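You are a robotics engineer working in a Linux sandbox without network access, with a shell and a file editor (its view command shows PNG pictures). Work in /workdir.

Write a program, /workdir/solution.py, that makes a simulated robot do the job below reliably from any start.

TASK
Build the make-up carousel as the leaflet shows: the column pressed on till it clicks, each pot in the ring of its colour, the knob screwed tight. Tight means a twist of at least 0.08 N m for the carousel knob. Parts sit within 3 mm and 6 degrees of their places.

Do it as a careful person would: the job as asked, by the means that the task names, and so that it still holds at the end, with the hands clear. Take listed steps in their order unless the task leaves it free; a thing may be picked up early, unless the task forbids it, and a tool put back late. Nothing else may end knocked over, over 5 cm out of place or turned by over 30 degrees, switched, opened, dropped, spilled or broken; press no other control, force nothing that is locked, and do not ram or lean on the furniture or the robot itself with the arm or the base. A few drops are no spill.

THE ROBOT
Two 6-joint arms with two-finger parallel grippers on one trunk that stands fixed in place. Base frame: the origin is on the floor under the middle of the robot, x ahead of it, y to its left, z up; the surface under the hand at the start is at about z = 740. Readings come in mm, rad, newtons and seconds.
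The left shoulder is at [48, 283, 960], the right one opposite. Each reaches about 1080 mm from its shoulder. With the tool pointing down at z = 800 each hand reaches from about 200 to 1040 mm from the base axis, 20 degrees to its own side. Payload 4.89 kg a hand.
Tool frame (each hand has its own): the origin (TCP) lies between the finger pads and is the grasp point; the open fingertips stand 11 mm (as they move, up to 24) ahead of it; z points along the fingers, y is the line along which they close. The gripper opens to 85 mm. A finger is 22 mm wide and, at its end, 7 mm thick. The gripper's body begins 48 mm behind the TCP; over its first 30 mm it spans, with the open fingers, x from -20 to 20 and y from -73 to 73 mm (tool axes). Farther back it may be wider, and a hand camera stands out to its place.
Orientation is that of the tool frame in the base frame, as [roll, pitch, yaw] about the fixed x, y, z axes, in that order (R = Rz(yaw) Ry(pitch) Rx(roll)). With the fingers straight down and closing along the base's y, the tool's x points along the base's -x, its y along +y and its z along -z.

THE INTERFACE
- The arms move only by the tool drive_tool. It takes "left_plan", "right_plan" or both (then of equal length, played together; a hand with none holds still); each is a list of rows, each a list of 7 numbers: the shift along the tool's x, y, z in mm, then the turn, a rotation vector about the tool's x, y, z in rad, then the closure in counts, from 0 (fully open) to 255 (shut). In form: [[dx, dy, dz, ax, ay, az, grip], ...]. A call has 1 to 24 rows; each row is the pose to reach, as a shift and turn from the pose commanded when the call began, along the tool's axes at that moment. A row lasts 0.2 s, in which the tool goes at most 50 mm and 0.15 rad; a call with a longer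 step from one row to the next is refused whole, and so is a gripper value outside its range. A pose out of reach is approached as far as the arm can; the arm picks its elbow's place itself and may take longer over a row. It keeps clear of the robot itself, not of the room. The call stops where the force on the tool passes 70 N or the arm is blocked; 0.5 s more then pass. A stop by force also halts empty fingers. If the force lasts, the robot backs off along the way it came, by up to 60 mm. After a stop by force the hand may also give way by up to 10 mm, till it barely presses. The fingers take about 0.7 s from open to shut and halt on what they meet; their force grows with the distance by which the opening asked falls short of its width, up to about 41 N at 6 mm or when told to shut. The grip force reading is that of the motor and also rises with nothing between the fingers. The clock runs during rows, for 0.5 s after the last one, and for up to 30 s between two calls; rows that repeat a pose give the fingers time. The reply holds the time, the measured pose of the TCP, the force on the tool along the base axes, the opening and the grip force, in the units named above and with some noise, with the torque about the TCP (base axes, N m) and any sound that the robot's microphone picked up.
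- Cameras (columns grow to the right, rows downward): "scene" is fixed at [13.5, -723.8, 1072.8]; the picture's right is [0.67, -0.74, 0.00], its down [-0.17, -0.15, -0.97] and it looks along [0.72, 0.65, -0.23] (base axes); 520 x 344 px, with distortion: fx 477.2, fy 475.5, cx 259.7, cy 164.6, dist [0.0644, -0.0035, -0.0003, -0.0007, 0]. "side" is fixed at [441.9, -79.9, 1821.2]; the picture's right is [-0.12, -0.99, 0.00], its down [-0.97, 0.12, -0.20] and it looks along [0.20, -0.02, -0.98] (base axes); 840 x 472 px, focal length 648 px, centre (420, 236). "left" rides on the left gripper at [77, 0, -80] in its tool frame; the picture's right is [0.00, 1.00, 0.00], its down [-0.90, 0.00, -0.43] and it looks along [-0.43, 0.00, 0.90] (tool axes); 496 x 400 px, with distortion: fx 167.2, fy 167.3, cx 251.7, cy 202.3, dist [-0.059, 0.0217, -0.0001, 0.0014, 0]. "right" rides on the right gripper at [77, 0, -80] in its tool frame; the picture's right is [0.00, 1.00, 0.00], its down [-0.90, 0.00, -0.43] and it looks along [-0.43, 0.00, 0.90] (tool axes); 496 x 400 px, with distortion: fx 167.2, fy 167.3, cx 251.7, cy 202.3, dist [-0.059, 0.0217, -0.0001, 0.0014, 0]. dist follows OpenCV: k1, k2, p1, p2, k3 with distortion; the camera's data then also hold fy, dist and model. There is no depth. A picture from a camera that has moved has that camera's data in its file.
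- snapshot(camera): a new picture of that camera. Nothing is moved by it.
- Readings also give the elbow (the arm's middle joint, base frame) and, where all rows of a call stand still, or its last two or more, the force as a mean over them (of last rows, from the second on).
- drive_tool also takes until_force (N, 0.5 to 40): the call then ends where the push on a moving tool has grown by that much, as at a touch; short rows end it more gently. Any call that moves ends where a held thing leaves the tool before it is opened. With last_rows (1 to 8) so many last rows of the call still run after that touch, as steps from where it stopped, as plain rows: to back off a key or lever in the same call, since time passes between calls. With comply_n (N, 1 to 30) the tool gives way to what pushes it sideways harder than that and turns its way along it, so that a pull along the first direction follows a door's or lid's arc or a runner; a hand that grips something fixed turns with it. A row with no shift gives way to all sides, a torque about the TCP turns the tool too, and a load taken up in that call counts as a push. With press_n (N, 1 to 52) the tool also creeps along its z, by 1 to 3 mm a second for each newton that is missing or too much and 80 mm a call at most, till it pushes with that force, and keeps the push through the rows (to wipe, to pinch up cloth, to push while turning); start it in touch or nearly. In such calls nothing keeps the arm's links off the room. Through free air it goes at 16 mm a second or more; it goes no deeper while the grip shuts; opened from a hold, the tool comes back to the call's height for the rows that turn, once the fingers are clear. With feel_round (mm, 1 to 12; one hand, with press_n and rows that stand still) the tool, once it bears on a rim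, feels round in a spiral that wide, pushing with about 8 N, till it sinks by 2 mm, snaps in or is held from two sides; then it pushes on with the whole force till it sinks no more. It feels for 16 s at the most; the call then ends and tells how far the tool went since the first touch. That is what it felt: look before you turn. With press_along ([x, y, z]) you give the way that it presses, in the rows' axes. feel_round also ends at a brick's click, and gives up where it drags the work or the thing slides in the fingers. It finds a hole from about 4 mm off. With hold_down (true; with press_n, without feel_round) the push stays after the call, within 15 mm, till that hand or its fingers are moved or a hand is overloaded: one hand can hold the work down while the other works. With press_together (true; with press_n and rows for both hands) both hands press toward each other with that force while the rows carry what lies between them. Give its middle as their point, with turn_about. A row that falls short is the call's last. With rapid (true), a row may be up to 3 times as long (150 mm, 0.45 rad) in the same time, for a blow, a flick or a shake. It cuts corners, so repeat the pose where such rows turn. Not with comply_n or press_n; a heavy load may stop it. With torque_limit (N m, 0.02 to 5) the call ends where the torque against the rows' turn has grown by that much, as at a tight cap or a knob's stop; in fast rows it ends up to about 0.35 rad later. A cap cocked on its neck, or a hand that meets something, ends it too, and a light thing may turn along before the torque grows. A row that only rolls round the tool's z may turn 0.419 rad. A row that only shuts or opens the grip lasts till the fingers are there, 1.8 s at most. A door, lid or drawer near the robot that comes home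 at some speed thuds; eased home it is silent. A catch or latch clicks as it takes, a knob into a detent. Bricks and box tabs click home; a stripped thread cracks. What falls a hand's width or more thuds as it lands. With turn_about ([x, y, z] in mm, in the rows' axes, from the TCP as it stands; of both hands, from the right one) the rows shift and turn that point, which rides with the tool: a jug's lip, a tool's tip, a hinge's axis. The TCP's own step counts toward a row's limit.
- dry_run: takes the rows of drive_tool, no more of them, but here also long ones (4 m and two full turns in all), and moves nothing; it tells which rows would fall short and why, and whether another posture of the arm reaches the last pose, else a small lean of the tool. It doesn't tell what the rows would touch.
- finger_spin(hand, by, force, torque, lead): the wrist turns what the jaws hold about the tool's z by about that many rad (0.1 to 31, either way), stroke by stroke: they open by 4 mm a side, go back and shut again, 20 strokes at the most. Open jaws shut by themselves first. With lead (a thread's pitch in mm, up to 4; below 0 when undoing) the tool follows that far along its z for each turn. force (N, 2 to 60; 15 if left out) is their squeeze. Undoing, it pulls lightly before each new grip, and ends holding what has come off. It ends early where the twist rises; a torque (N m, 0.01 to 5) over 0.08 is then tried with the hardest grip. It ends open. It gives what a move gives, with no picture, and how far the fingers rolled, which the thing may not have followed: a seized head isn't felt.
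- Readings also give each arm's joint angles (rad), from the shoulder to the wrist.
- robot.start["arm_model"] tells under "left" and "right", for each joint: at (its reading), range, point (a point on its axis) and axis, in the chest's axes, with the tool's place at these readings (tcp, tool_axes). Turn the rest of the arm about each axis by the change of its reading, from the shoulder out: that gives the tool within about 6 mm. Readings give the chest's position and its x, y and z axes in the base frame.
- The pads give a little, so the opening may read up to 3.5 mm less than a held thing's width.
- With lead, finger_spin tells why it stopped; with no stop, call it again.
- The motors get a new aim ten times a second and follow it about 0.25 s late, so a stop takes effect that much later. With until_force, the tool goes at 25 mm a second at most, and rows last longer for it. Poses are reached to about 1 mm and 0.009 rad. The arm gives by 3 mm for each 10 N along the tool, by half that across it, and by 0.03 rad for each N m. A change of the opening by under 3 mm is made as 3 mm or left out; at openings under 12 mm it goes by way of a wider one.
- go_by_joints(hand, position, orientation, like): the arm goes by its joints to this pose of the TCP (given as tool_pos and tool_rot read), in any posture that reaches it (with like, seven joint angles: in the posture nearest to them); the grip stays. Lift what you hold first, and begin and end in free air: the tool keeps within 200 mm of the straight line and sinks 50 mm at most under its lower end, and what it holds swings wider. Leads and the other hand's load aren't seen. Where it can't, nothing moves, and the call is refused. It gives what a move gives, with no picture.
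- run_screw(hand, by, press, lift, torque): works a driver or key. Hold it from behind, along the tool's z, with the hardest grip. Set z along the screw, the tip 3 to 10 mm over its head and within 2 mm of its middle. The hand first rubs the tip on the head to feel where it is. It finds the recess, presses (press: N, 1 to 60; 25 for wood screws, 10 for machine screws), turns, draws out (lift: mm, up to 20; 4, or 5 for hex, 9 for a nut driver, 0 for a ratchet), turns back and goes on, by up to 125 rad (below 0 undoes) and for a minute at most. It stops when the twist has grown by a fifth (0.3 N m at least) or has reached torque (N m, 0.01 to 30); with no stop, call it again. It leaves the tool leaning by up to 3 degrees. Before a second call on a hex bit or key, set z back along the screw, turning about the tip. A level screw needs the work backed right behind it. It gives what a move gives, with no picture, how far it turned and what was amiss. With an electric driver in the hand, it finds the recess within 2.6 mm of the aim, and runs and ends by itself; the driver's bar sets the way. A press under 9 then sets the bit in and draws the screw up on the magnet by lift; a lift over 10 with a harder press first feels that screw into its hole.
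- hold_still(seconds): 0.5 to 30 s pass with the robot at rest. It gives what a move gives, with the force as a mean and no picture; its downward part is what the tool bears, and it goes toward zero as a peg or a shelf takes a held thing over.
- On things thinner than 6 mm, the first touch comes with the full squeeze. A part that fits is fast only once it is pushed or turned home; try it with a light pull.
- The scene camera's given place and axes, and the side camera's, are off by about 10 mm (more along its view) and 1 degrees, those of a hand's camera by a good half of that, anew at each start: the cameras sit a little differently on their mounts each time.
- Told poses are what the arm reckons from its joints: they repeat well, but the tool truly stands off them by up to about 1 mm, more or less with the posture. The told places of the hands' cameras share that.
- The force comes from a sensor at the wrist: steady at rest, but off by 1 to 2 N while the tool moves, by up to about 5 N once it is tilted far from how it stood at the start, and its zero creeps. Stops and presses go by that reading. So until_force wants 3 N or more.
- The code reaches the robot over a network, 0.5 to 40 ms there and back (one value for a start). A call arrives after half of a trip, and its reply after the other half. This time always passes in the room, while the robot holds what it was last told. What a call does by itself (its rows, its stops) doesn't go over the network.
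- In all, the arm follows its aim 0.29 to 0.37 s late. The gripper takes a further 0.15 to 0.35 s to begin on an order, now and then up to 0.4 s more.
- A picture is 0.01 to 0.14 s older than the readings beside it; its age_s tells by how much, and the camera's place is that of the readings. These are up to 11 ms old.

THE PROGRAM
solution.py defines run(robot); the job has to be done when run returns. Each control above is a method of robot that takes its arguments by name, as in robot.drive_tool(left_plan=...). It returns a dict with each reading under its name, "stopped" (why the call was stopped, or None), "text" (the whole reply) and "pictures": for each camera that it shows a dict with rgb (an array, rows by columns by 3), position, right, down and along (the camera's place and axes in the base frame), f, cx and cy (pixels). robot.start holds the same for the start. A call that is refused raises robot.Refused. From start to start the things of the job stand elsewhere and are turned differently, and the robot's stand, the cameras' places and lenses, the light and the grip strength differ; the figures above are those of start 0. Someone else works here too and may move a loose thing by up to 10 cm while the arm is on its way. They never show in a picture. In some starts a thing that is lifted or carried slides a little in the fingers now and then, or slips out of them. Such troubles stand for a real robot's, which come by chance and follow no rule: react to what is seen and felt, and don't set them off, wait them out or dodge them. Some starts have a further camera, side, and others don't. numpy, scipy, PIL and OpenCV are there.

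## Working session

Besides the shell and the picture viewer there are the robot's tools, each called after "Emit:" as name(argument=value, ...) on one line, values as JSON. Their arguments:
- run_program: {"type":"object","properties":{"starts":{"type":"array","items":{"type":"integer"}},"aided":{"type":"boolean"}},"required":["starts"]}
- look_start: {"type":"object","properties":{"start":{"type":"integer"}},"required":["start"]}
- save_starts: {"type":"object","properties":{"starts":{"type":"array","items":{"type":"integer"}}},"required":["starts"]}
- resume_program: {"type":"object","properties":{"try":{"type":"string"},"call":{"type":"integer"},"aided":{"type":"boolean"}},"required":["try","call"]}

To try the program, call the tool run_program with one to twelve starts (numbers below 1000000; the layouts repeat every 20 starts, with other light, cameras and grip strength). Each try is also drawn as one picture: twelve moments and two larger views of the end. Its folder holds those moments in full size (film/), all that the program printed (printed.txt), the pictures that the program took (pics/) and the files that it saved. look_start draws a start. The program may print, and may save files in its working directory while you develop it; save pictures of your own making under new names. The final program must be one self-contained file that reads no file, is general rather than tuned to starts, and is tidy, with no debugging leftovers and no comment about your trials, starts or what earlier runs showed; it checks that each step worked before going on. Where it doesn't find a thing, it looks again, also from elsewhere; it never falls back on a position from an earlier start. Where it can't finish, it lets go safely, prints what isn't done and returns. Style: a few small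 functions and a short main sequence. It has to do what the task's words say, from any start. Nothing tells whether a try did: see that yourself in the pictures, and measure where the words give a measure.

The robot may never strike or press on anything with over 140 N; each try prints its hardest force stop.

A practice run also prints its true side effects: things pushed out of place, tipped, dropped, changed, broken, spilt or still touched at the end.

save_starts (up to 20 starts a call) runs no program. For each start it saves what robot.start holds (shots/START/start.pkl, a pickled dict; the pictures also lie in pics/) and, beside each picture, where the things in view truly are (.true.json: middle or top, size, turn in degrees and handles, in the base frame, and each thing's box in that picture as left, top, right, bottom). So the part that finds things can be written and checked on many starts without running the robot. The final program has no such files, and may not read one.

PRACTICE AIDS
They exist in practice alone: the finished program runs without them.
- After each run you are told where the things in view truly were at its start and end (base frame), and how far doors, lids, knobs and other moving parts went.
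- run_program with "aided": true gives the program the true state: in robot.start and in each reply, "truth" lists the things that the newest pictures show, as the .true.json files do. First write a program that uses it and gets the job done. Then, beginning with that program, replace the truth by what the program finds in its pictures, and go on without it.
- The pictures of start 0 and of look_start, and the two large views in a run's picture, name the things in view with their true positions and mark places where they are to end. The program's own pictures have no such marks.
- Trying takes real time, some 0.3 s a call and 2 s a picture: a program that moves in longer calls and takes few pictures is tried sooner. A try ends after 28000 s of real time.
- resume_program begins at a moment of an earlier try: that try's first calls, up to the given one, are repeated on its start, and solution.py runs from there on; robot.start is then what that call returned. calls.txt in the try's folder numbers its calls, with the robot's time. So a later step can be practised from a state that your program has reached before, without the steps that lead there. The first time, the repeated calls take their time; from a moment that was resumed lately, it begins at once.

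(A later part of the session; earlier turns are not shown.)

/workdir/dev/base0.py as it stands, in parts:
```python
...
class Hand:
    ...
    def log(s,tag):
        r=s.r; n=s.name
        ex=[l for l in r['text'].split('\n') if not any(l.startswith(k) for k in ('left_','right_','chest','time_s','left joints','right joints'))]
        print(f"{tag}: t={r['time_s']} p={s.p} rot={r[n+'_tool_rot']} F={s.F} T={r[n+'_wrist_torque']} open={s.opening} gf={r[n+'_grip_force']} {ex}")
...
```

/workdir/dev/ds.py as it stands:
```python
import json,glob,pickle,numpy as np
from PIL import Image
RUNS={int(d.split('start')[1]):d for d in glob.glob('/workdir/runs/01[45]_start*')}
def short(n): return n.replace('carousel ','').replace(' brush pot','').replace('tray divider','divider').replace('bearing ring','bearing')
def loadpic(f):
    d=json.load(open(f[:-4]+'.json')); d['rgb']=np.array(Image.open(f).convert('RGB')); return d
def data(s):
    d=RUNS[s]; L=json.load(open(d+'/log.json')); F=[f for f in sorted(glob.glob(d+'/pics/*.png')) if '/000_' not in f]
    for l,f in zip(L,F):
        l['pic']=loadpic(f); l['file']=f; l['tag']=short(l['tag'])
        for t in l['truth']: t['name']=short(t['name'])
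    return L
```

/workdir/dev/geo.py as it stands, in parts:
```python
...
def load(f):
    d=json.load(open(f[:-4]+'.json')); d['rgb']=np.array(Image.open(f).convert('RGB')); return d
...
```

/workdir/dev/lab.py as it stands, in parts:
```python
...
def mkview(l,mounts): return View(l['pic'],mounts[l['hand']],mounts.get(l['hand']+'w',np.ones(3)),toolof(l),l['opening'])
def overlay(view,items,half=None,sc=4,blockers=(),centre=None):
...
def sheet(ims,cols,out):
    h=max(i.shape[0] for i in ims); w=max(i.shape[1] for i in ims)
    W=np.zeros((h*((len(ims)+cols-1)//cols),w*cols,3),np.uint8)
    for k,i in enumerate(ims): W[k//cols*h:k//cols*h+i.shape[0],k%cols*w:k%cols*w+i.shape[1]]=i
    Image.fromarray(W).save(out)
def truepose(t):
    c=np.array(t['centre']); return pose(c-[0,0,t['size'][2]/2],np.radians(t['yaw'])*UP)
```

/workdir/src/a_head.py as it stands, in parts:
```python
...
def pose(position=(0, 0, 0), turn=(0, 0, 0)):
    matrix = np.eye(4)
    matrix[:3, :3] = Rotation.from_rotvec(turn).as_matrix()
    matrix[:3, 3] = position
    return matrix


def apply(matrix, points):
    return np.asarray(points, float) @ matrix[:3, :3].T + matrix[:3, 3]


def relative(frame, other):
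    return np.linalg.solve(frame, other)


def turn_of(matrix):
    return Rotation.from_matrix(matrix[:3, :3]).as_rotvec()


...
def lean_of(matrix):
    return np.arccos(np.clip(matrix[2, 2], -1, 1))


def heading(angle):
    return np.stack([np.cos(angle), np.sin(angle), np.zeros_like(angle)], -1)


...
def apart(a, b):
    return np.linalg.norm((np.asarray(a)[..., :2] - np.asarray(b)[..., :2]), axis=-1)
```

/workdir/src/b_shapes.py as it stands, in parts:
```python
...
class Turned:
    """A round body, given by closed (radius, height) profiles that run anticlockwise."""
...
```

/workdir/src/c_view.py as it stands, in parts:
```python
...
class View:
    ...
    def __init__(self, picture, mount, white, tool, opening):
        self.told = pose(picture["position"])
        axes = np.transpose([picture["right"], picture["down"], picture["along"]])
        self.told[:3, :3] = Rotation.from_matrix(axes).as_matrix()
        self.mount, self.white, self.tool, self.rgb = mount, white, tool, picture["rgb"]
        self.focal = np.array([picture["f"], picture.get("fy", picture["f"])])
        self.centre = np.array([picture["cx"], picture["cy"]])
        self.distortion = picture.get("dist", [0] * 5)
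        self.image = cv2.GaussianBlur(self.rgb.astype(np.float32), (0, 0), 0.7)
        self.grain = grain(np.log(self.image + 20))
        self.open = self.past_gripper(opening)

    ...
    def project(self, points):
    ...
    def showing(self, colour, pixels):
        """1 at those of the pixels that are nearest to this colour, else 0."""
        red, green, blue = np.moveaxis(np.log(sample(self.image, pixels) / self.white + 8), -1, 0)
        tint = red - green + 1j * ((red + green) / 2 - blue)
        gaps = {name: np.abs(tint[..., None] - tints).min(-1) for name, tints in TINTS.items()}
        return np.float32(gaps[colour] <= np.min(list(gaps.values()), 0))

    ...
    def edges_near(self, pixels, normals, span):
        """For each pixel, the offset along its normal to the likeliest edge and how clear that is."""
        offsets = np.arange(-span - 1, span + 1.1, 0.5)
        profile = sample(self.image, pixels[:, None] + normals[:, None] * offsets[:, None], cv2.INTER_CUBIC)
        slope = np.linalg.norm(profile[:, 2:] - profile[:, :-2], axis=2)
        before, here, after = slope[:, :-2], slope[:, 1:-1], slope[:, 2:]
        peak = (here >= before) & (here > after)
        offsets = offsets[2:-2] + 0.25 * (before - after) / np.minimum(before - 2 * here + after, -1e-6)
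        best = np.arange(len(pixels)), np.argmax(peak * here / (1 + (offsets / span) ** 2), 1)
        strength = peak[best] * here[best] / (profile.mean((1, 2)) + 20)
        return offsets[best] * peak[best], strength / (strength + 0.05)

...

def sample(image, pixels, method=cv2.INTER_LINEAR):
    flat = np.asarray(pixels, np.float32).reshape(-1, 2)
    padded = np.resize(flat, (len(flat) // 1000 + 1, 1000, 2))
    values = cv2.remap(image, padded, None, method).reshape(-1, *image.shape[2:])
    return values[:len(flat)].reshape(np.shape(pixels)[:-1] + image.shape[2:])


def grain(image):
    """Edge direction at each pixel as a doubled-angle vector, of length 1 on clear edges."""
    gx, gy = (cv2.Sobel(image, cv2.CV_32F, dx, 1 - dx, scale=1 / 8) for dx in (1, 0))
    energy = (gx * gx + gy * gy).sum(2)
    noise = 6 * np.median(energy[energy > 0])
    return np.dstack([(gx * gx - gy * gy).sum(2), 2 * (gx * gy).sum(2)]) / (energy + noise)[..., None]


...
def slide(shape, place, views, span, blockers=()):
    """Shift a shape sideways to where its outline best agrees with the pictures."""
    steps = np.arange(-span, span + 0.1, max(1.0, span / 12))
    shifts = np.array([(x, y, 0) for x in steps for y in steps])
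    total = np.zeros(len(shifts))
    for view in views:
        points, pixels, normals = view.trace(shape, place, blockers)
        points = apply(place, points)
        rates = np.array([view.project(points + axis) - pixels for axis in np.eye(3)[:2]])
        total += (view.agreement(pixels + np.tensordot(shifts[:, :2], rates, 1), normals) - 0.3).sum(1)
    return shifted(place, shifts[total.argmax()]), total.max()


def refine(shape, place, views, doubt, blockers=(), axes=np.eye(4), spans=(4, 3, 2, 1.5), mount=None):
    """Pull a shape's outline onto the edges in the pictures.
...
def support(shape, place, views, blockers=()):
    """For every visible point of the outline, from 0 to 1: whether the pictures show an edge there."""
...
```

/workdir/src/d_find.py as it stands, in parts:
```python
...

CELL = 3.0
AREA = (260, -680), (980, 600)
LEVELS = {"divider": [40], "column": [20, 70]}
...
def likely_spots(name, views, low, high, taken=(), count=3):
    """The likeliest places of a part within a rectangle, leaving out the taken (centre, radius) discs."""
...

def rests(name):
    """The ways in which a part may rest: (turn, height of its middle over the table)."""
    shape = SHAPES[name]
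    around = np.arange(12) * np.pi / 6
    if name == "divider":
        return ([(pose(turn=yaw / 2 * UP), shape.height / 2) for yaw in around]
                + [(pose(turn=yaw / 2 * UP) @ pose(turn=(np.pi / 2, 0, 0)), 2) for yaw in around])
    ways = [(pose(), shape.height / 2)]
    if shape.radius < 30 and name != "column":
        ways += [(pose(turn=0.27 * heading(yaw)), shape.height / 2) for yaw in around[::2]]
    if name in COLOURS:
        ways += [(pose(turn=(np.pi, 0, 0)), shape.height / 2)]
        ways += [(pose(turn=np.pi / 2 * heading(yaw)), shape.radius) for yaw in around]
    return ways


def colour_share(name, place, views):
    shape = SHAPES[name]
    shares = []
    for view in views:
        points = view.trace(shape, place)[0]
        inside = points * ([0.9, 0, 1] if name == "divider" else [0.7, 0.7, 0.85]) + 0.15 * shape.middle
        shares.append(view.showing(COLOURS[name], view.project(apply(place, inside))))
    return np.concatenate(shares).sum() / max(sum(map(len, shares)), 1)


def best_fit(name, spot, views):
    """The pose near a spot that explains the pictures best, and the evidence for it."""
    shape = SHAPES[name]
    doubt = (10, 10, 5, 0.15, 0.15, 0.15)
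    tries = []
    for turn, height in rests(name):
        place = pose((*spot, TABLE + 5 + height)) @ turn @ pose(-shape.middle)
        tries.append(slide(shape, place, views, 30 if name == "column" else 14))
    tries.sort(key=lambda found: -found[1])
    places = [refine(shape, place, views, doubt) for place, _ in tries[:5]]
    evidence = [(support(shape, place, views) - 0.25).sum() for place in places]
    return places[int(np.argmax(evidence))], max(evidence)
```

```bash
cd /workdir; cat > dev/t_best.py <<'EOF'
exec(open('/workdir/dev/lab.py').read())
M=pickle.load(open('dev/data/mounts.pkl','rb'))
names=sys.argv[1].split(','); ims=[]; rng=np.random.default_rng(1)
for name in names:
  sh=SHAPES[name]
  for s in sorted(RUNS):
    ls=[l for l in data(s) if l['tag']==name][:3]
    tt=[t for t in ls[-1]['truth'] if t['name']==name]
    t=min(tt,key=lambda t:apart(t['centre'],np.array(ls[0]['p'])-[0,70,0]))
    vs=[mkview(l,M[s]) for l in ls]
    t0=time.time(); c=np.array(t['centre'])
    sp=likely_spots(name,vs,c[:2]-25,c[:2]+25)
    P,ev=best_fit(name,sp[0],vs)
    e=apply(P,sh.middle)-c; lean=np.degrees(lean_of(P))
    bad=np.linalg.norm(e)>3.5 or abs(lean-t['tilt'])>4
    print(name,s,'spot',sp[0]-c[:2],'err',e,'lean',round(lean),t['tilt'],'ev',round(ev),[round(float(support(sh,P,[v]).mean()),2) for v in vs],round(colour_share(name,P,vs),2) if name in COLOURS else '',round(time.time()-t0,1),'BAD' if bad else '')
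    if bad or t['tilt']==90: ims+=[overlay(v,[(sh,P)],32,4) for v in vs]
if ims: sheet(ims,6,'v.png')
EOF
python dev/t_best.py "knob,purple,teal,yellow,bearing,column,divider"
```

```text
knob 1 spot [-1. -1.] err [-0.7   0.33 -0.09] lean 1 0 ev 70 [0.58, 0.72, 0.54] 0.89 0.8 
knob 2 spot [-1. -1.] err [1.6  0.5  0.74] lean 26 0 ev 74 [0.55, 0.66, 0.65] 0.92 0.7 BAD
knob 3 spot [-1. -1.] err [ 0.4  -1.09  0.11] lean 5 0 ev 60 [0.51, 0.55, 0.68] 0.92 0.6 BAD
knob 4 spot [-4. -4.] err [-2.13 -0.98  0.03] lean 3 0 ev 52 [0.46, 0.47, 0.66] 0.87 0.7 
knob 5 spot [-1. -4.] err [-0.6  -1.58 -0.52] lean 1 0 ev 67 [0.55, 0.66, 0.6] 0.89 0.6 
knob 6 spot [-4. -1.] err [-0.39  0.2  -1.78] lean 3 0 ev 18 [0.28, 0.36, 0.41] 0.74 0.7 
knob 7 spot [ 2. -1.] err [-0.45  1.1   2.94] lean 19 0 ev 81 [0.56, 0.61, 0.77] 0.97 0.6 BAD
knob 8 spot [-1. -1.] err [-0.03  0.36  0.03] lean 178 180 ev 124 [0.69, 0.59, 0.71] 0.95 0.7 
knob 11 spot [-4. -1.] err [-1.6   0.05  0.47] lean 1 0 ev 88 [0.66, 0.75, 0.72] 0.95 0.6 
knob 13 spot [-1. -1.] err [-0.49 -0.5   1.33] lean 179 180 ev 112 [0.63, 0.55, 0.69] 0.85 0.6 
knob 16 spot [-4. -1.] err [-0.58  0.23  0.33] lean 6 0 ev 50 [0.46, 0.55, 0.5] 0.8 0.7 BAD
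knob 17 spot [-1. -4.] err [-0.05 -0.49 -0.64] lean 1 0 ev 68 [0.59, 0.6, 0.62] 0.89 0.7 
purple 1 spot [-1.  2.] err [-0.86  2.38  0.66] lean 97 90 ev 108 [0.45, 0.63, 0.52] 1.0 0.8 BAD
purple 2 spot [ 2. -1.] err [ 0.3  -1.08  0.82] lean 2 0 ev 183 [0.67, 0.73, 0.74] 1.0 0.7 
purple 3 spot [-1. -1.] err [-6.03  2.53  0.3 ] lean 12 0 ev 112 [0.36, 0.45, 0.85] 0.95 0.7 BAD
purple 4 spot [ 2. -1.] err [-4.64 -0.43  0.3 ] lean 12 0 ev 67 [0.27, 0.35, 0.72] 0.9 0.8 BAD
purple 5 spot [-1. -1.] err [-4.76  3.74 -0.42] lean 13 0 ev 74 [0.26, 0.36, 0.75] 0.89 0.7 BAD
purple 6 spot [-1.  2.] err [-0.45  0.08  0.65] lean 91 90 ev 95 [0.54, 0.53, 0.27] 1.0 0.7 
purple 7 spot [-4. -1.] err [-0.59  0.09  1.2 ] lean 2 0 ev 124 [0.56, 0.57, 0.56] 0.92 0.7 
purple 8 spot [-1. -1.] err [-1.47  0.05 -1.26] lean 5 0 ev 77 [0.46, 0.52, 0.35] 0.97 0.7 BAD
purple 11 spot [-1. -1.] err [-1.14 -0.19  0.38] lean 1 0 ev 106 [0.43, 0.55, 0.57] 0.96 0.7 
purple 13 spot [ 2. -1.] err [ 0.18 -0.    1.55] lean 1 0 ev 172 [0.53, 0.76, 0.75] 0.98 0.7 
purple 16 spot [-1.  2.] err [-0.53  0.59  0.92] lean 1 0 ev 154 [0.55, 0.62, 0.77] 0.97 0.8 
purple 17 spot [-1. -1.] err [-1.17  0.15  0.59] lean 3 0 ev 127 [0.52, 0.5, 0.72] 0.97 0.7 
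teal 1 spot [ 2. -1.] err [-1.36  0.68 -1.25] lean 3 0 ev 193 [0.48, 0.68, 0.68] 0.85 0.8 
teal 2 spot [ 5. -1.] err [ 0.07 -0.81  0.35] lean 2 0 ev 292 [0.75, 0.72, 0.86] 0.93 0.8 
teal 3 spot [-1. -1.] err [-1.53  0.97 -0.5 ] lean 16 15 ev 209 [0.5, 0.67, 0.67] 1.0 0.9 
teal 4 spot [ 2. -1.] err [-1.25 -1.53 -0.39] lean 3 0 ev 194 [0.47, 0.54, 0.82] 0.9 0.9 
teal 5 spot [ 5. -1.] err [-0.58 -1.18 -3.82] lean 4 0 ev 88 [0.34, 0.49, 0.39] 0.92 1.0 BAD
teal 6 spot [2. 2.] err [ 0.3   0.27 -1.45] lean 14 14 ev 128 [0.49, 0.55, 0.39] 0.88 0.9 
teal 7 spot [ 5. -1.] err [ 0.85 -0.62 -1.28] lean 2 0 ev 191 [0.63, 0.7, 0.43] 0.88 0.9 
teal 8 spot [-1. -1.] err [-0.4  -0.34 -2.91] lean 5 0 ev 142 [0.55, 0.54, 0.43] 0.82 0.8 BAD
teal 11 spot [ 2. -1.] err [-2.01 -0.45 -1.07] lean 5 0 ev 122 [0.45, 0.56, 0.4] 0.98 0.9 BAD
teal 13 spot [-1. -1.] err [-0.75 -0.1   0.87] lean 3 0 ev 232 [0.57, 0.64, 0.82] 0.84 0.9 
teal 16 spot [ 5. -1.] err [-0.14  0.58  0.64] lean 0 0 ev 301 [0.71, 0.78, 0.92] 0.94 0.9 
teal 17 spot [ 2. -1.] err [ 0.81 -0.12 -2.54] lean 19 18 ev 141 [0.53, 0.49, 0.48] 0.97 0.8 
yellow 1 spot [-7. -1.] err [-1.44  0.41 -1.14] lean 2 0 ev 160 [0.59, 0.59, 0.61] 0.83 0.8 
yellow 2 spot [-1. -1.] err [0.2  0.02 0.06] lean 16 16 ev 194 [0.52, 0.7, 0.72] 0.9 0.8 
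yellow 3 spot [-4.  2.] err [-1.69  0.83  0.45] lean 14 15 ev 181 [0.49, 0.66, 0.73] 0.85 0.8 
yellow 4 spot [-4. -1.] err [-0.87 -0.19  0.36] lean 2 0 ev 167 [0.5, 0.61, 0.7] 0.84 0.8 
yellow 5 spot [-1.  2.] err [-0.71  1.2  -0.02] lean 18 18 ev 77 [0.34, 0.56, 0.35] 0.86 0.8 
yellow 6 spot [-4. -1.] err [ 0.06 -0.21 -0.11] lean 2 0 ev 148 [0.61, 0.71, 0.32] 0.9 0.9 
yellow 7 spot [-7. -1.] err [-0.92 -0.78  1.32] lean 3 0 ev 206 [0.61, 0.69, 0.76] 0.74 0.8 
yellow 8 spot [-7. -1.] err [-2.73  1.28 -1.04] lean 6 0 ev 93 [0.37, 0.45, 0.58] 0.83 0.8 BAD
yellow 11 spot [-4. -1.] err [-2.11  0.2  -0.25] lean 4 0 ev 121 [0.46, 0.52, 0.53] 0.85 0.7 
yellow 13 spot [-1. -4.] err [ 0.19 -0.14  1.57] lean 0 0 ev 259 [0.71, 0.83, 0.83] 0.82 0.8 
yellow 16 spot [-4.  2.] err [-0.84  0.81  0.54] lean 1 0 ev 282 [0.78, 0.84, 0.93] 0.83 0.7 
yellow 17 spot [-4. -1.] err [-0.64 -0.44  0.69] lean 3 0 ev 190 [0.6, 0.64, 0.74] 0.85 0.9 
bearing 1 spot [-3.  0.] err [-0.75  0.81 -0.77] lean 0 0 ev 326 [0.67, 0.63, 0.74]  0.8 
bearing 2 spot [0. 0.] err [ 1.1  -1.85 -3.52] lean 4 0 ev 259 [0.61, 0.54, 0.61]  0.8 BAD
bearing 3 spot [0. 0.] err [-0.18 -1.1   0.36] lean 2 0 ev 378 [0.75, 0.69, 0.81]  0.7 
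bearing 4 spot [0. 0.] err [-1.5  -0.2   0.06] lean 1 0 ev 344 [0.69, 0.64, 0.78]  1.0 
bearing 5 spot [0. 0.] err [-0.56 -0.84 -0.6 ] lean 1 0 ev 306 [0.64, 0.57, 0.75]  0.7 
bearing 6 spot [0. 0.] err [-0.91 -0.03 -1.38] lean 1 0 ev 336 [0.62, 0.68, 0.78]  0.8 
bearing 7 spot [0. 0.] err [0.3  0.05 0.62] lean 1 0 ev 401 [0.77, 0.75, 0.81]  0.7 
bearing 8 spot [0. 0.] err [-0.65 -0.17  0.6 ] lean 1 0 ev 413 [0.8, 0.76, 0.82]  0.8 
bearing 11 spot [0. 0.] err [-0.93  0.22  1.27] lean 18 18 ev 383 [0.76, 0.77, 0.71]  0.8 
bearing 13 spot [0. 0.] err [-0.67 -0.53  1.32] lean 1 0 ev 382 [0.76, 0.72, 0.78]  0.8 
bearing 16 spot [0. 0.] err [-0.45  0.27  0.99] lean 19 19 ev 355 [0.72, 0.74, 0.67]  0.8 
bearing 17 spot [0. 0.] err [ 0.84 -0.92 -0.44] lean 1 0 ev 316 [0.63, 0.62, 0.75]  0.8 
column 1 spot [-4.  2.] err [-0.09  0.98 -1.53] lean 1 0 ev 72 [0.55, 0.37, 0.38] 0.6 0.8 
column 2 spot [-1.  2.] err [ 1.35 -0.97 -1.58] lean 1 0 ev 93 [0.54, 0.42, 0.58] 0.63 0.9 
column 3 spot [-1.  2.] err [ 0.67 -0.92  0.04] lean 1 0 ev 101 [0.61, 0.51, 0.53] 0.7 0.7 
column 4 spot [-1.  2.] err [-1.56 -0.88 -0.11] lean 1 0 ev 83 [0.53, 0.39, 0.52] 0.61 0.7 
column 5 spot [-1. -1.] err [ 0.33 -0.98  0.36] lean 1 0 ev 63 [0.52, 0.31, 0.47] 0.66 0.8 
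column 6 spot [-1. -1.] err [-0.11  0.61 -1.4 ] lean 1 0 ev 48 [0.4, 0.33, 0.44] 0.69 0.8 
column 7 spot [-1.  2.] err [ 0.53 -0.15  0.03] lean 1 0 ev 109 [0.62, 0.53, 0.56] 0.62 0.8 
column 8 spot [-1.  2.] err [-0.32 -0.33  0.85] lean 1 0 ev 98 [0.6, 0.54, 0.5] 0.71 0.8 
column 11 spot [-1.  2.] err [-0.7   0.11  0.35] lean 1 0 ev 99 [0.57, 0.47, 0.56] 0.71 0.8 
column 13 spot [-1.  2.] err [-0.13 -0.79  0.87] lean 0 0 ev 92 [0.57, 0.43, 0.52] 0.55 0.8 
column 16 spot [-1.  2.] err [ 0.35  0.52 -0.88] lean 0 0 ev 89 [0.5, 0.47, 0.52] 0.63 0.9 
column 17 spot [-1. -1.] err [ 0.94 -1.01 -0.83] lean 0 0 ev 65 [0.51, 0.37, 0.43] 0.72 0.8 
divider 1 spot [8. 2.] err [-0.4   1.1  -0.84] lean 0 0 ev 134 [0.57, 0.52, 0.88] 0.99 0.6 
divider 2 spot [-7. -1.] err [ 0.99 -1.12 -1.6 ] lean 0 0 ev 105 [0.54, 0.43, 0.68] 0.95 0.6 
divider 3 spot [ 8. -1.] err [ 0.42 -0.65 -0.58] lean 1 0 ev 148 [0.7, 0.55, 0.77] 0.93 0.6 
divider 4 spot [ 5. -1.] err [-0.77 -0.85 -0.06] lean 1 0 ev 156 [0.68, 0.58, 0.85] 0.96 0.6 
divider 5 spot [-7. -1.] err [-0.04 -1.09 -0.24] lean 1 0 ev 104 [0.55, 0.49, 0.87] 0.97 0.5 
divider 6 spot [11.  2.] err [-1.39  0.51 -1.4 ] lean 1 0 ev 112 [0.59, 0.39, 0.77] 0.91 0.5 
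divider 7 spot [11. -1.] err [ 0.8  -0.43  0.13] lean 0 0 ev 158 [0.66, 0.63, 0.9] 1.0 0.6 
divider 8 spot [ 2. -1.] err [-0.66 -0.07  0.64] lean 1 0 ev 134 [0.64, 0.61, 0.67] 1.0 0.6 
divider 11 spot [11. -1.] err [-0.7   0.64  0.38] lean 1 0 ev 155 [0.7, 0.59, 0.81] 0.95 0.7 
divider 13 spot [ 8. -1.] err [-0.84 -0.83  1.22] lean 1 0 ev 118 [0.61, 0.59, 0.75] 0.99 0.6 
divider 16 spot [-7.  2.] err [ 0.39  0.76 -0.88] lean 0 0 ev 103 [0.64, 0.48, 0.63] 0.96 0.5 
divider 17 spot [ 5. -1.] err [ 0.37  0.11 -0.69] lean 1 0 ev 101 [0.58, 0.5, 0.68] 0.96 0.5 
```

```bash
cd /workdir; python - <<'EOF'
s=open('src/c_view.py').read()
s=s.replace('''        self.grain = grain(np.log(self.image + 20))
''','''        self.contrast = opponents(self.image)
        self.grain = grain(opponents(np.log(self.image + 20)))
''')
s=s.replace('''        profile = sample(self.image, pixels[:, None]''','''        profile = sample(self.contrast, pixels[:, None]''')
s=s.replace("(profile.mean((1, 2)) + 20)","(profile[..., 0].mean(1) + 35)")
s=s.replace("strength / (strength + 0.05)","strength / (strength + 0.03)")
s=s.replace('''def grain(image):''','''def opponents(image):
    """Brightness and two colour differences; these count more, as shadows hardly change them."""
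    return cv2.transform(image, np.array([[0.58, 0.58, 0.58], [KC, -KC, 0], [KC*.5, KC*.5, -KC]]))


def grain(image):''')
s=s.replace('''    shifts = np.array([(x, y, 0) for x in steps for y in steps])''','''    shifts = np.array(list(itertools.product(steps, steps, (-4, 0, 4))))''')
s=s.replace("for axis in np.eye(3)[:2]])","for axis in np.eye(3)])").replace("np.tensordot(shifts[:, :2], rates, 1)","np.tensordot(shifts, rates, 1)")
s=s.replace("max(1.0, span / 12))","2.0)")
s=s.replace("def sample(","KC=float(__import__('os').environ.get('KC',2))\ndef sample(")
open('src/c_view.py','w').write(s)
s=open('src/d_find.py').read()
a=s.index('def rests(name)'); b=s.index('def colour_share')
s=s[:a]+'''def rests(name):
    """The ways in which a part may rest: turn, height of its middle, doubt of its turn, and how usual it is."""
    shape = SHAPES[name]
    around = np.arange(12) * np.pi / 6
    level, loose = (0.005, 0.005, 0.2), (0.15, 0.15, 0.2)
    if name == "divider":
        return ([(pose(turn=yaw / 2 * UP), shape.height / 2, loose, 1) for yaw in around]
                + [(pose(turn=yaw / 2 * UP) @ pose(turn=(np.pi / 2, 0, 0)), 2, loose, 0.8) for yaw in around])
    ways = [(pose(), shape.height / 2, level, 1), (pose(), shape.height / 2, loose, 0.8)]
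    if shape.radius < 30 and name != "column":
        ways += [(pose(turn=0.27 * heading(yaw)), shape.height / 2, loose, 0.8) for yaw in around[::2]]
    if name in COLOURS:
        ways += [(pose(turn=(np.pi, 0, 0)), shape.height / 2, level, 0.9)]
        ways += [(pose(turn=np.pi / 2 * heading(yaw)), shape.radius, (0.02, 0.02, 0.2), 0.8) for yaw in around]
    return ways


'''+s[b:]
a=s.index('def best_fit')
s=s[:a]+'''def best_fit(name, spot, views):
    """The pose near a spot that explains the pictures best, and the evidence for it."""
    shape = SHAPES[name]
    tries = []
    for turn, height, doubt, usual in rests(name):
        place = pose((*spot, TABLE + 4 + height)) @ turn @ pose(-shape.middle)
        place, score = slide(shape, place, views, 30 if name == "column" else 14)
        tries.append((score * usual, place, doubt, usual))
    fits = []
    for _, place, doubt, usual in sorted(tries, key=lambda found: -found[0])[:6]:
        place = refine(shape, place, views, (10, 10, 5, *doubt), spans=(3, 2, 1.5))
        fits.append((place, usual * (support(shape, place, views) - 0.2).sum()))
    return max(fits, key=lambda fit: fit[1])

'''
open('src/d_find.py','w').write(s)
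s=open('dev/t_best.py').read()
s=s.replace("    print(name,s,","    E.append(np.r_[e,lean-t['tilt']])\n    if bad: print(name,s,").replace("  sh=SHAPES[name]\n","  sh=SHAPES[name]; E=[]\n").replace("if ims:","  print('==',name,np.mean(E,0),np.std(E,0))\nif ims:").replace("if bad or t['tilt']==90","if bad")
open('dev/t_best.py','w').write(s)
EOF
for k in 1 2.5; do (KC=$k python dev/t_best.py "knob,purple,teal,yellow,bearing" > /tmp/k$k.txt &) ; done; sleep 100; cat /tmp/k1.txt; echo; cat /tmp/k2.5.txt
```

```text
== knob [-0.56 -0.49 -0.12  0.02] [0.69 0.75 0.88 0.19]
purple 1 spot [-1.  2.] err [-1.01  2.29  0.32] lean 96 90 ev 108 [0.51, 0.6, 0.6] 1.0 0.8 BAD
== purple [-0.59  0.25  0.46  1.76] [0.6  0.85 0.66 1.61]
teal 3 spot [-1. -1.] err [-1.45 -0.07 -1.3 ] lean 10 15 ev 217 [0.49, 0.56, 0.69] 1.0 0.8 BAD
teal 6 spot [2. 2.] err [-2.83  0.63 -3.09] lean 2 14 ev 161 [0.44, 0.58, 0.44] 0.88 0.8 BAD
teal 17 spot [ 2. -1.] err [-2.05 -0.54 -5.13] lean 5 18 ev 155 [0.44, 0.57, 0.42] 0.97 0.9 BAD
== teal [-1.07 -0.1  -0.79 -1.04] [1.   0.78 1.71 5.61]
yellow 5 spot [-1.  2.] err [-0.76 -2.55 -2.57] lean 14 18 ev 85 [0.47, 0.48, 0.32] 0.89 0.8 BAD
== yellow [-0.81 -0.06  0.18  0.79] [0.62 0.94 1.17 1.56]
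== bearing [-0.33 -0.37 -0.02  0.22] [0.79 0.64 1.12 0.26]

== knob [-0.49 -0.42 -0.01  0.09] [0.72 0.69 0.96 0.21]
purple 8 spot [-1. -1.] err [-1.83  0.98  1.18] lean 4 0 ev 124 [0.46, 0.36, 0.8] 0.96 0.8 BAD
== purple [-0.66  0.12  0.83  1.54] [0.68 0.6  0.63 1.13]
== teal [-0.6  -0.01  0.51  0.89] [0.68 0.83 0.83 1.17]
== yellow [-0.82  0.11  0.86  0.93] [0.67 0.62 0.81 1.23]
bearing 16 spot [0. 0.] err [-1.18  0.3   1.36] lean 12 19 ev 336 [0.68, 0.7, 0.53]  1.0 BAD
== bearing [-0.38 -0.36  0.01 -0.35] [0.83 0.64 1.14 1.91]
```

```bash
cd /workdir; python - <<'EOF'
s=open('src/c_view.py').read()
s=s.replace("KC=float(__import__('os').environ.get('KC',2))\n","").replace("[KC, -KC, 0], [KC*.5, KC*.5, -KC]","[2.2, -2.2, 0], [1.1, 1.1, -2.2]")
open('src/c_view.py','w').write(s)
s=open('src/d_find.py').read()
s=s.replace("spans=(3, 2, 1.5))","spans=(3, 3, 2, 1.5))")
s+='''
def slot_angle(tray, views):
    """The turn of the large tray's slots about its axis, from the bright pairs of ribs that form them."""
    angles = np.radians(np.arange(0, 90, 0.25))
    out = heading(angles[:, None] + np.arange(4) * np.pi / 2)[:, :, None]
    gaps = out * np.r_[20:29:2, 78:85][:, None] + 24 * UP
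    score = 0
    for view in views:
        pixels = view.project(apply(tray, [gaps + side * np.cross(UP, out) for side in (-4.5, 0, 4.5)]))
        left, gap, right = np.log(sample(view.image, pixels).sum(-1) + 30)
        score += ((np.minimum(left, right) - gap).clip(-0.2, 0.2) * sample(view.open, pixels).min(0)).sum((1, 2))
    return angles[score.argmax()]


def ring_place(pot, tray, views):
    """The pose of a pot's ring on the small tray, from its colour."""
    angles = np.radians(np.arange(360))
    circles = RING_ORBIT * heading(angles)[:, None] + (SHAPES[pot].radius + 2) * heading(angles[::10]) + 9 * UP
    shares = 0
    for view in views:
        pixels = view.project(apply(tray, circles))
        shares += (view.showing(pot, pixels) * sample(view.open, pixels)).mean(1)
    angle = np.angle((shares ** 4 * np.exp(1j * angles)).sum())
    return tray @ pose(turn=angle * UP) @ pose((RING_ORBIT, 0, 4))

'''
s=s.replace("CELL = 3.0","CELL = 3.0\nRING_ORBIT = 45")
open('src/d_find.py','w').write(s)
EOF
cat > dev/t_ring.py <<'EOF'
exec(open('/workdir/dev/lab.py').read())
M=pickle.load(open('dev/data/mounts.pkl','rb')); D=[]
for s in sorted(RUNS):
    L=data(s)
    ls=[l for l in L if l['tag']=='large tray']; t=[t for t in ls[-1]['truth'] if t['name']=='large tray'][0]
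    ls=[l for l in ls if any(u['centre']==t['centre'] for u in l['truth'])]; vs=[mkview(l,M[s]) for l in ls]
    P=refine(SHAPES['large tray'],truepose(t),vs,[9,9,5,.005,.005,1e-4],spans=(3,2,1.5))
    o=[(np.degrees(slot_angle(P,v))+45)%90-45 for v in [[v] for v in vs]+[vs]]
    ls=[l for l in L if l['tag']=='small tray']; t=[t for t in ls[-1]['truth'] if t['name']=='small tray'][0]; vs=[mkview(l,M[s]) for l in ls]
    P=refine(SHAPES['small tray'],truepose(t),vs,[9,9,5,.005,.005,1e-4],spans=(3,2,1.5))
    R={p:ring_place(p,P,vs) for p in POTS}
    print(s,'slots',np.array(o),'rings',np.array([np.degrees(turn_of(relative(P,R[p]))[2]) for p in POTS]))
    if s in (2,13,16,7): D.append((P,R,vs))
for p in POTS:
  res=[]
  for gap in (0.5,1,1.5):
    for w in (2.5,3,4):
      for h in (5,6,8):
        r=SHAPES[p].radius+gap; sh=Turned([(r,0),(r+w,0),(r+w,h),(r,h)]); e=[];off=[]
        for P,R,vs in D:
            bl=[(SHAPES['small tray'],P)]
            Q=refine(sh,R[p],vs[2:],[2,2,.01,1e-3,1e-3,1e-3],bl,spans=(2,1.5)); e.append(support(sh,Q,vs[2:],bl).mean()); off.append(np.hypot(*relative(P,Q)[:2,3]))
        res.append((round(np.mean(e),3),gap,w,h,round(np.mean(off),1)))
  print(p,sorted(res)[::-1][:5])
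EOF
python dev/t_ring.py 2>&1 | sed 's/np.float[0-9]*//g'
```

```text
1 slots [0.25 0.25] rings [150.16  30.04 -90.7 ]
2 slots [-0.75 -1.   -0.75 -1.   -0.75] rings [149.87  29.32 -90.25]
3 slots [0.   0.25 0.25 0.5  0.25] rings [150.21  28.93 -90.06]
4 slots [-0.75 -0.5  -0.5  -0.25 -0.5 ] rings [151.7   29.7  -89.81]
5 slots [-0.25  0.    0.    0.5   0.  ] rings [147.74  28.96 -89.98]
6 slots [-0.75 -0.75 -0.75 -1.   -0.75] rings [148.52  29.22 -90.06]
7 slots [0.25 0.75 0.25 0.5  0.5 ] rings [149.06  29.5  -91.07]
8 slots [-0.25  0.   -0.25 -0.25 -0.25] rings [148.87  28.38 -90.77]
11 slots [-0.75  0.    0.   -0.25 -0.25] rings [148.97  28.35 -90.97]
13 slots [-0.5 -0.5] rings [150.25  29.7  -90.12]
16 slots [0.25 0.25 0.   0.   0.25] rings [151.24  30.09 -89.57]
17 slots [-0.25 -0.25  0.    0.25  0.  ] rings [148.89  29.86 -89.89]
yellow [((0.684), 0.5, 4, 8, (44.0)), ((0.679), 0.5, 3, 8, (44.1)), ((0.671), 1, 3, 8, (44.2)), ((0.654), 0.5, 4, 6, (44.4)), ((0.644), 1, 3, 6, (44.4))]
purple [((0.648), 0.5, 4, 6, (44.3)), ((0.637), 0.5, 3, 8, (44.0)), ((0.627), 0.5, 4, 5, (44.4)), ((0.619), 1, 3, 8, (44.0)), ((0.615), 0.5, 4, 8, (43.9))]
teal [((0.668), 0.5, 4, 6, (44.4)), ((0.654), 0.5, 4, 8, (44.1)), ((0.651), 1, 3, 8, (44.2)), ((0.645), 0.5, 4, 5, (44.3)), ((0.643), 0.5, 3, 8, (44.1))]
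```

```bash
cd /workdir; ls . src dev runs; cat src/a_head.py src/b_shapes.py
```

```text
.:
dev
pics
runs
shots
show_truth.py
show_truth2.py
solution.py
src
start0
v.png
va.png
vb.png
vc.png

dev:
base0.py
cal0.npy
cal1.py
crops.py
data
ds.py
geo.py
kin.py
lab.py
mont.py
ov1.py
t_best.py
t_cal.py
t_col.py
t_find.py
t_fit.py
t_ring.py

runs:
002_start0
003_start0
004_start0
005_start0
006_start0
007_start0
008_start0
009_start0
010_start0
011_start0
012_start0
013_start0
014_start1
014_start13
014_start6
014_start8
015_start11
015_start16
015_start17
015_start2
015_start3
015_start4
015_start5
015_start7

src:
a_head.py
b_shapes.py
c_view.py
d_find.py
"""Build the make-up carousel with two arms, guided by the hand cameras and by touch.

Lengths are in mm, angles in rad, forces in N. A pose is a 4 x 4 matrix in the base frame.
A part's own frame has its origin in the middle of its underside and z along its axis.
"""
import itertools

import cv2
import numpy as np
from scipy.optimize import least_squares
from scipy.spatial.transform import Rotation

TABLE = 740.0
UP = np.array([0.0, 0.0, 1.0])


class Trouble(Exception):
    """A step that cannot be finished."""


# ---------------------------------------------------------------- poses

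def pose(position=(0, 0, 0), turn=(0, 0, 0)):
    matrix = np.eye(4)
    matrix[:3, :3] = Rotation.from_rotvec(turn).as_matrix()
    matrix[:3, 3] = position
    return matrix


def apply(matrix, points):
    return np.asarray(points, float) @ matrix[:3, :3].T + matrix[:3, 3]


def relative(frame, other):
    return np.linalg.solve(frame, other)


def turn_of(matrix):
    return Rotation.from_matrix(matrix[:3, :3]).as_rotvec()


def shifted(matrix, shift):
    return pose(shift) @ matrix


def downward(position, yaw=0.0, tilt=0.0):
    """Tool pose with the fingers down; a negative tilt brings the camera lower."""
    return pose(position, yaw * UP) @ pose(turn=(0, np.pi + tilt, 0))


def lean_of(matrix):
    return np.arccos(np.clip(matrix[2, 2], -1, 1))


def heading(angle):
    return np.stack([np.cos(angle), np.sin(angle), np.zeros_like(angle)], -1)


def unit(vectors):
    return vectors / (np.linalg.norm(vectors, axis=-1, keepdims=True) + 1e-9)


def apart(a, b):
    return np.linalg.norm((np.asarray(a)[..., :2] - np.asarray(b)[..., :2]), axis=-1)


# ---------------------------------------------------------------- shapes of the parts

class Turned:
    """A round body, given by closed (radius, height) profiles that run anticlockwise."""

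    def __init__(self, *profiles):
        self.profiles = [np.array(profile, float) for profile in profiles]
        self.radius, self.height = np.vstack(self.profiles).max(0)
        self.middle = self.height / 2 * UP
        self.spacing = max(2.0, self.radius / 16)
        self.section = np.zeros((700, 250), np.uint8)
        for profile in self.profiles:
            corners = np.round(2 * profile + [0, 10]).astype(np.int32)
            cv2.fillPoly(self.section, [corners], 1)
        self.section = cv2.erode(self.section, np.ones((3, 3), np.uint8))

    def hides(self, points, eye):
        """Which of the points this body covers from the eye, all in its own frame."""
        steps = np.arange(1.5, 230, 1.5)[:, None]
        rays = points[:, None] + unit(eye - points)[:, None] * steps
        rows = np.clip(2 * rays[..., 2] + 10.5, 0, 699).astype(int)
        columns = np.clip(2 * np.hypot(rays[..., 0], rays[..., 1]) + 0.5, 0, 249).astype(int)
        return self.section[rows, columns].any(1)

    def outline(self, eye):
        """Points on the edges and silhouettes that the eye sees, and their tangents."""
        points, tangents = [], []
        for profile in self.profiles:
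            for before, corner, after in zip(np.roll(profile, 1, 0), profile, np.roll(profile, -1, 0)):
                for piece in (self.rim(before, corner, after, eye), self.flank(corner, after, eye)):
                    points.append(piece[0])
                    tangents.append(piece[1])
        points, tangents = np.vstack(points), np.vstack(tangents)
        seen = ~self.hides(points, eye)
        return points[seen], tangents[seen]

    def rim(self, before, corner, after, eye):
        count = int(2 * np.pi * corner[0] / self.spacing)
        out = heading(np.arange(count) * 2 * np.pi / max(count, 1))
        points = corner[0] * out + corner[1] * UP
        sides = unit(np.array([corner - before, after - corner]))
        faced = [((dz * out - dr * UP) * (eye - points)).sum(1) > 0 for dr, dz in sides]
        sharp = sides[0] @ sides[1] < 0.5
        keep = (faced[0] | faced[1] if sharp else faced[0] ^ faced[1]) & (np.linalg.det(sides) > 0)
        return points[keep], np.cross(UP, out[keep])

    def flank(self, corner, after, eye):
        dr, dz = after - corner
        cosine = (corner[0] + dr / dz * (eye[2] - corner[1])) / np.hypot(*eye[:2]) if dz > 0 else 1
        if abs(cosine) >= 1:
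            return np.zeros((2, 0, 3))
        out = heading(np.arctan2(eye[1], eye[0]) + np.arccos(cosine) * np.array([-1, 1]))
        along = dr * out + dz * UP
        seen = np.linalg.norm(np.cross(along[0], unit(eye)))
        count = int(seen / self.spacing + 0.5)
        shares = (np.arange(count)[:, None, None] + 0.5) / max(count, 1)
        points = corner[0] * out + corner[1] * UP + shares * along
        return points.reshape(-1, 3), np.tile(unit(along), (count, 1))


class Plate:
    """A flat part that stands on edge, with its length along x."""

    def __init__(self, length, thickness, height):
        self.half = np.array([length, thickness, height]) / 2
        self.radius, self.height, self.middle = length / 2, height, height / 2 * UP

    def hides(self, points, eye):
        rays = eye - points + 1e-9
        ends = (np.array([-1, 1])[:, None, None] * self.half + self.middle - points) / rays
        return ends.max(0).min(1) > np.maximum(ends.min(0).max(1), 0.01)

    def outline(self, eye):
        points, tangents = [], []
        for axis, a, b in itertools.product(range(3), (-1, 1), (-1, 1)):
            normals, along = np.roll([0, a, b], axis), np.eye(3)[axis]
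            centre = self.middle + normals * self.half
            if (normals * (eye - centre)).max() > 0:
                seen = np.linalg.norm(np.cross(along * self.half, unit(eye - centre)))
                shares = np.linspace(-0.9, 0.9, max(2, int(seen)))
                points += [centre + share * along * self.half for share in shares]
                tangents += [along] * len(shares)
        return np.array(points), np.array(tangents)


def cup(radius, height, wall=3):
    return [(0, 0), (radius - 2, 0), (radius, 2), (radius, height), (radius - wall, height),
            (radius - wall, wall), (0, wall)]


SHAPES = {
    "foot": Turned([(0, 0), (68, 0), (68, 10), (8, 16), (8, 49), (6, 52), (0, 52)]),
    "bearing": Turned([(8.5, 0), (12.5, 0), (12.5, 1), (21, 1), (21, 0), (25, 0),
                       (25, 14), (21, 14), (21, 13), (12.5, 13), (12.5, 14), (8.5, 14)]),
    "large tray": Turned([(8.5, 0), (90, 0), (90, 24), (87, 24), (87, 4), (16, 4), (16, 34), (7, 34),
                          (7, 46), (0, 46), (0, 23), (8.5, 23)]),
    "divider": Plate(62, 4, 46),
    "column": Turned([(7, 0), (14, 0), (14, 74), (7, 74), (7, 124), (4, 124), (4, 138), (0, 138), (0, 13), (7, 13)]),
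    "small tray": Turned([(7.5, 0), (78, 0), (78, 14), (75, 14), (75, 4), (13, 4), (13, 50), (7.5, 50)]),
    "yellow": Turned(cup(21, 40)),
    "purple": Turned(cup(17, 48)),
    "teal": Turned(cup(25, 34)),
    "knob": Turned([(4.5, 0), (12, 0), (12, 14), (16, 17), (16, 25), (15, 28.5), (12, 30.3), (0, 31), (0, 14), (4.5, 14)]),
}
POTS = ("yellow", "purple", "teal")
COLOURS = {"divider": "pink", "column": "copper", "knob": "copper", **{pot: pot for pot in POTS}}
TINTS = {  # log ratios: red over green, and (as the imaginary part) yellow over blue
    "white": [0], "felt": [-0.06 - 0.11j], "wood": [0.07 + 0.2j, 0.1 + 0.32j, 0.11 + 0.45j],
    "copper": [0.2 + 0.42j, 0.29 + 0.65j], "pink": [0.22 + 0.15j, 0.32 + 0.2j],
    "yellow": [0.15 + 0.65j, 0.2 + 1j], "purple": [0.12 - 0.22j, 0.25 - 0.4j], "teal": [-0.3 - 0.12j, -0.6 - 0.3j],
}
```

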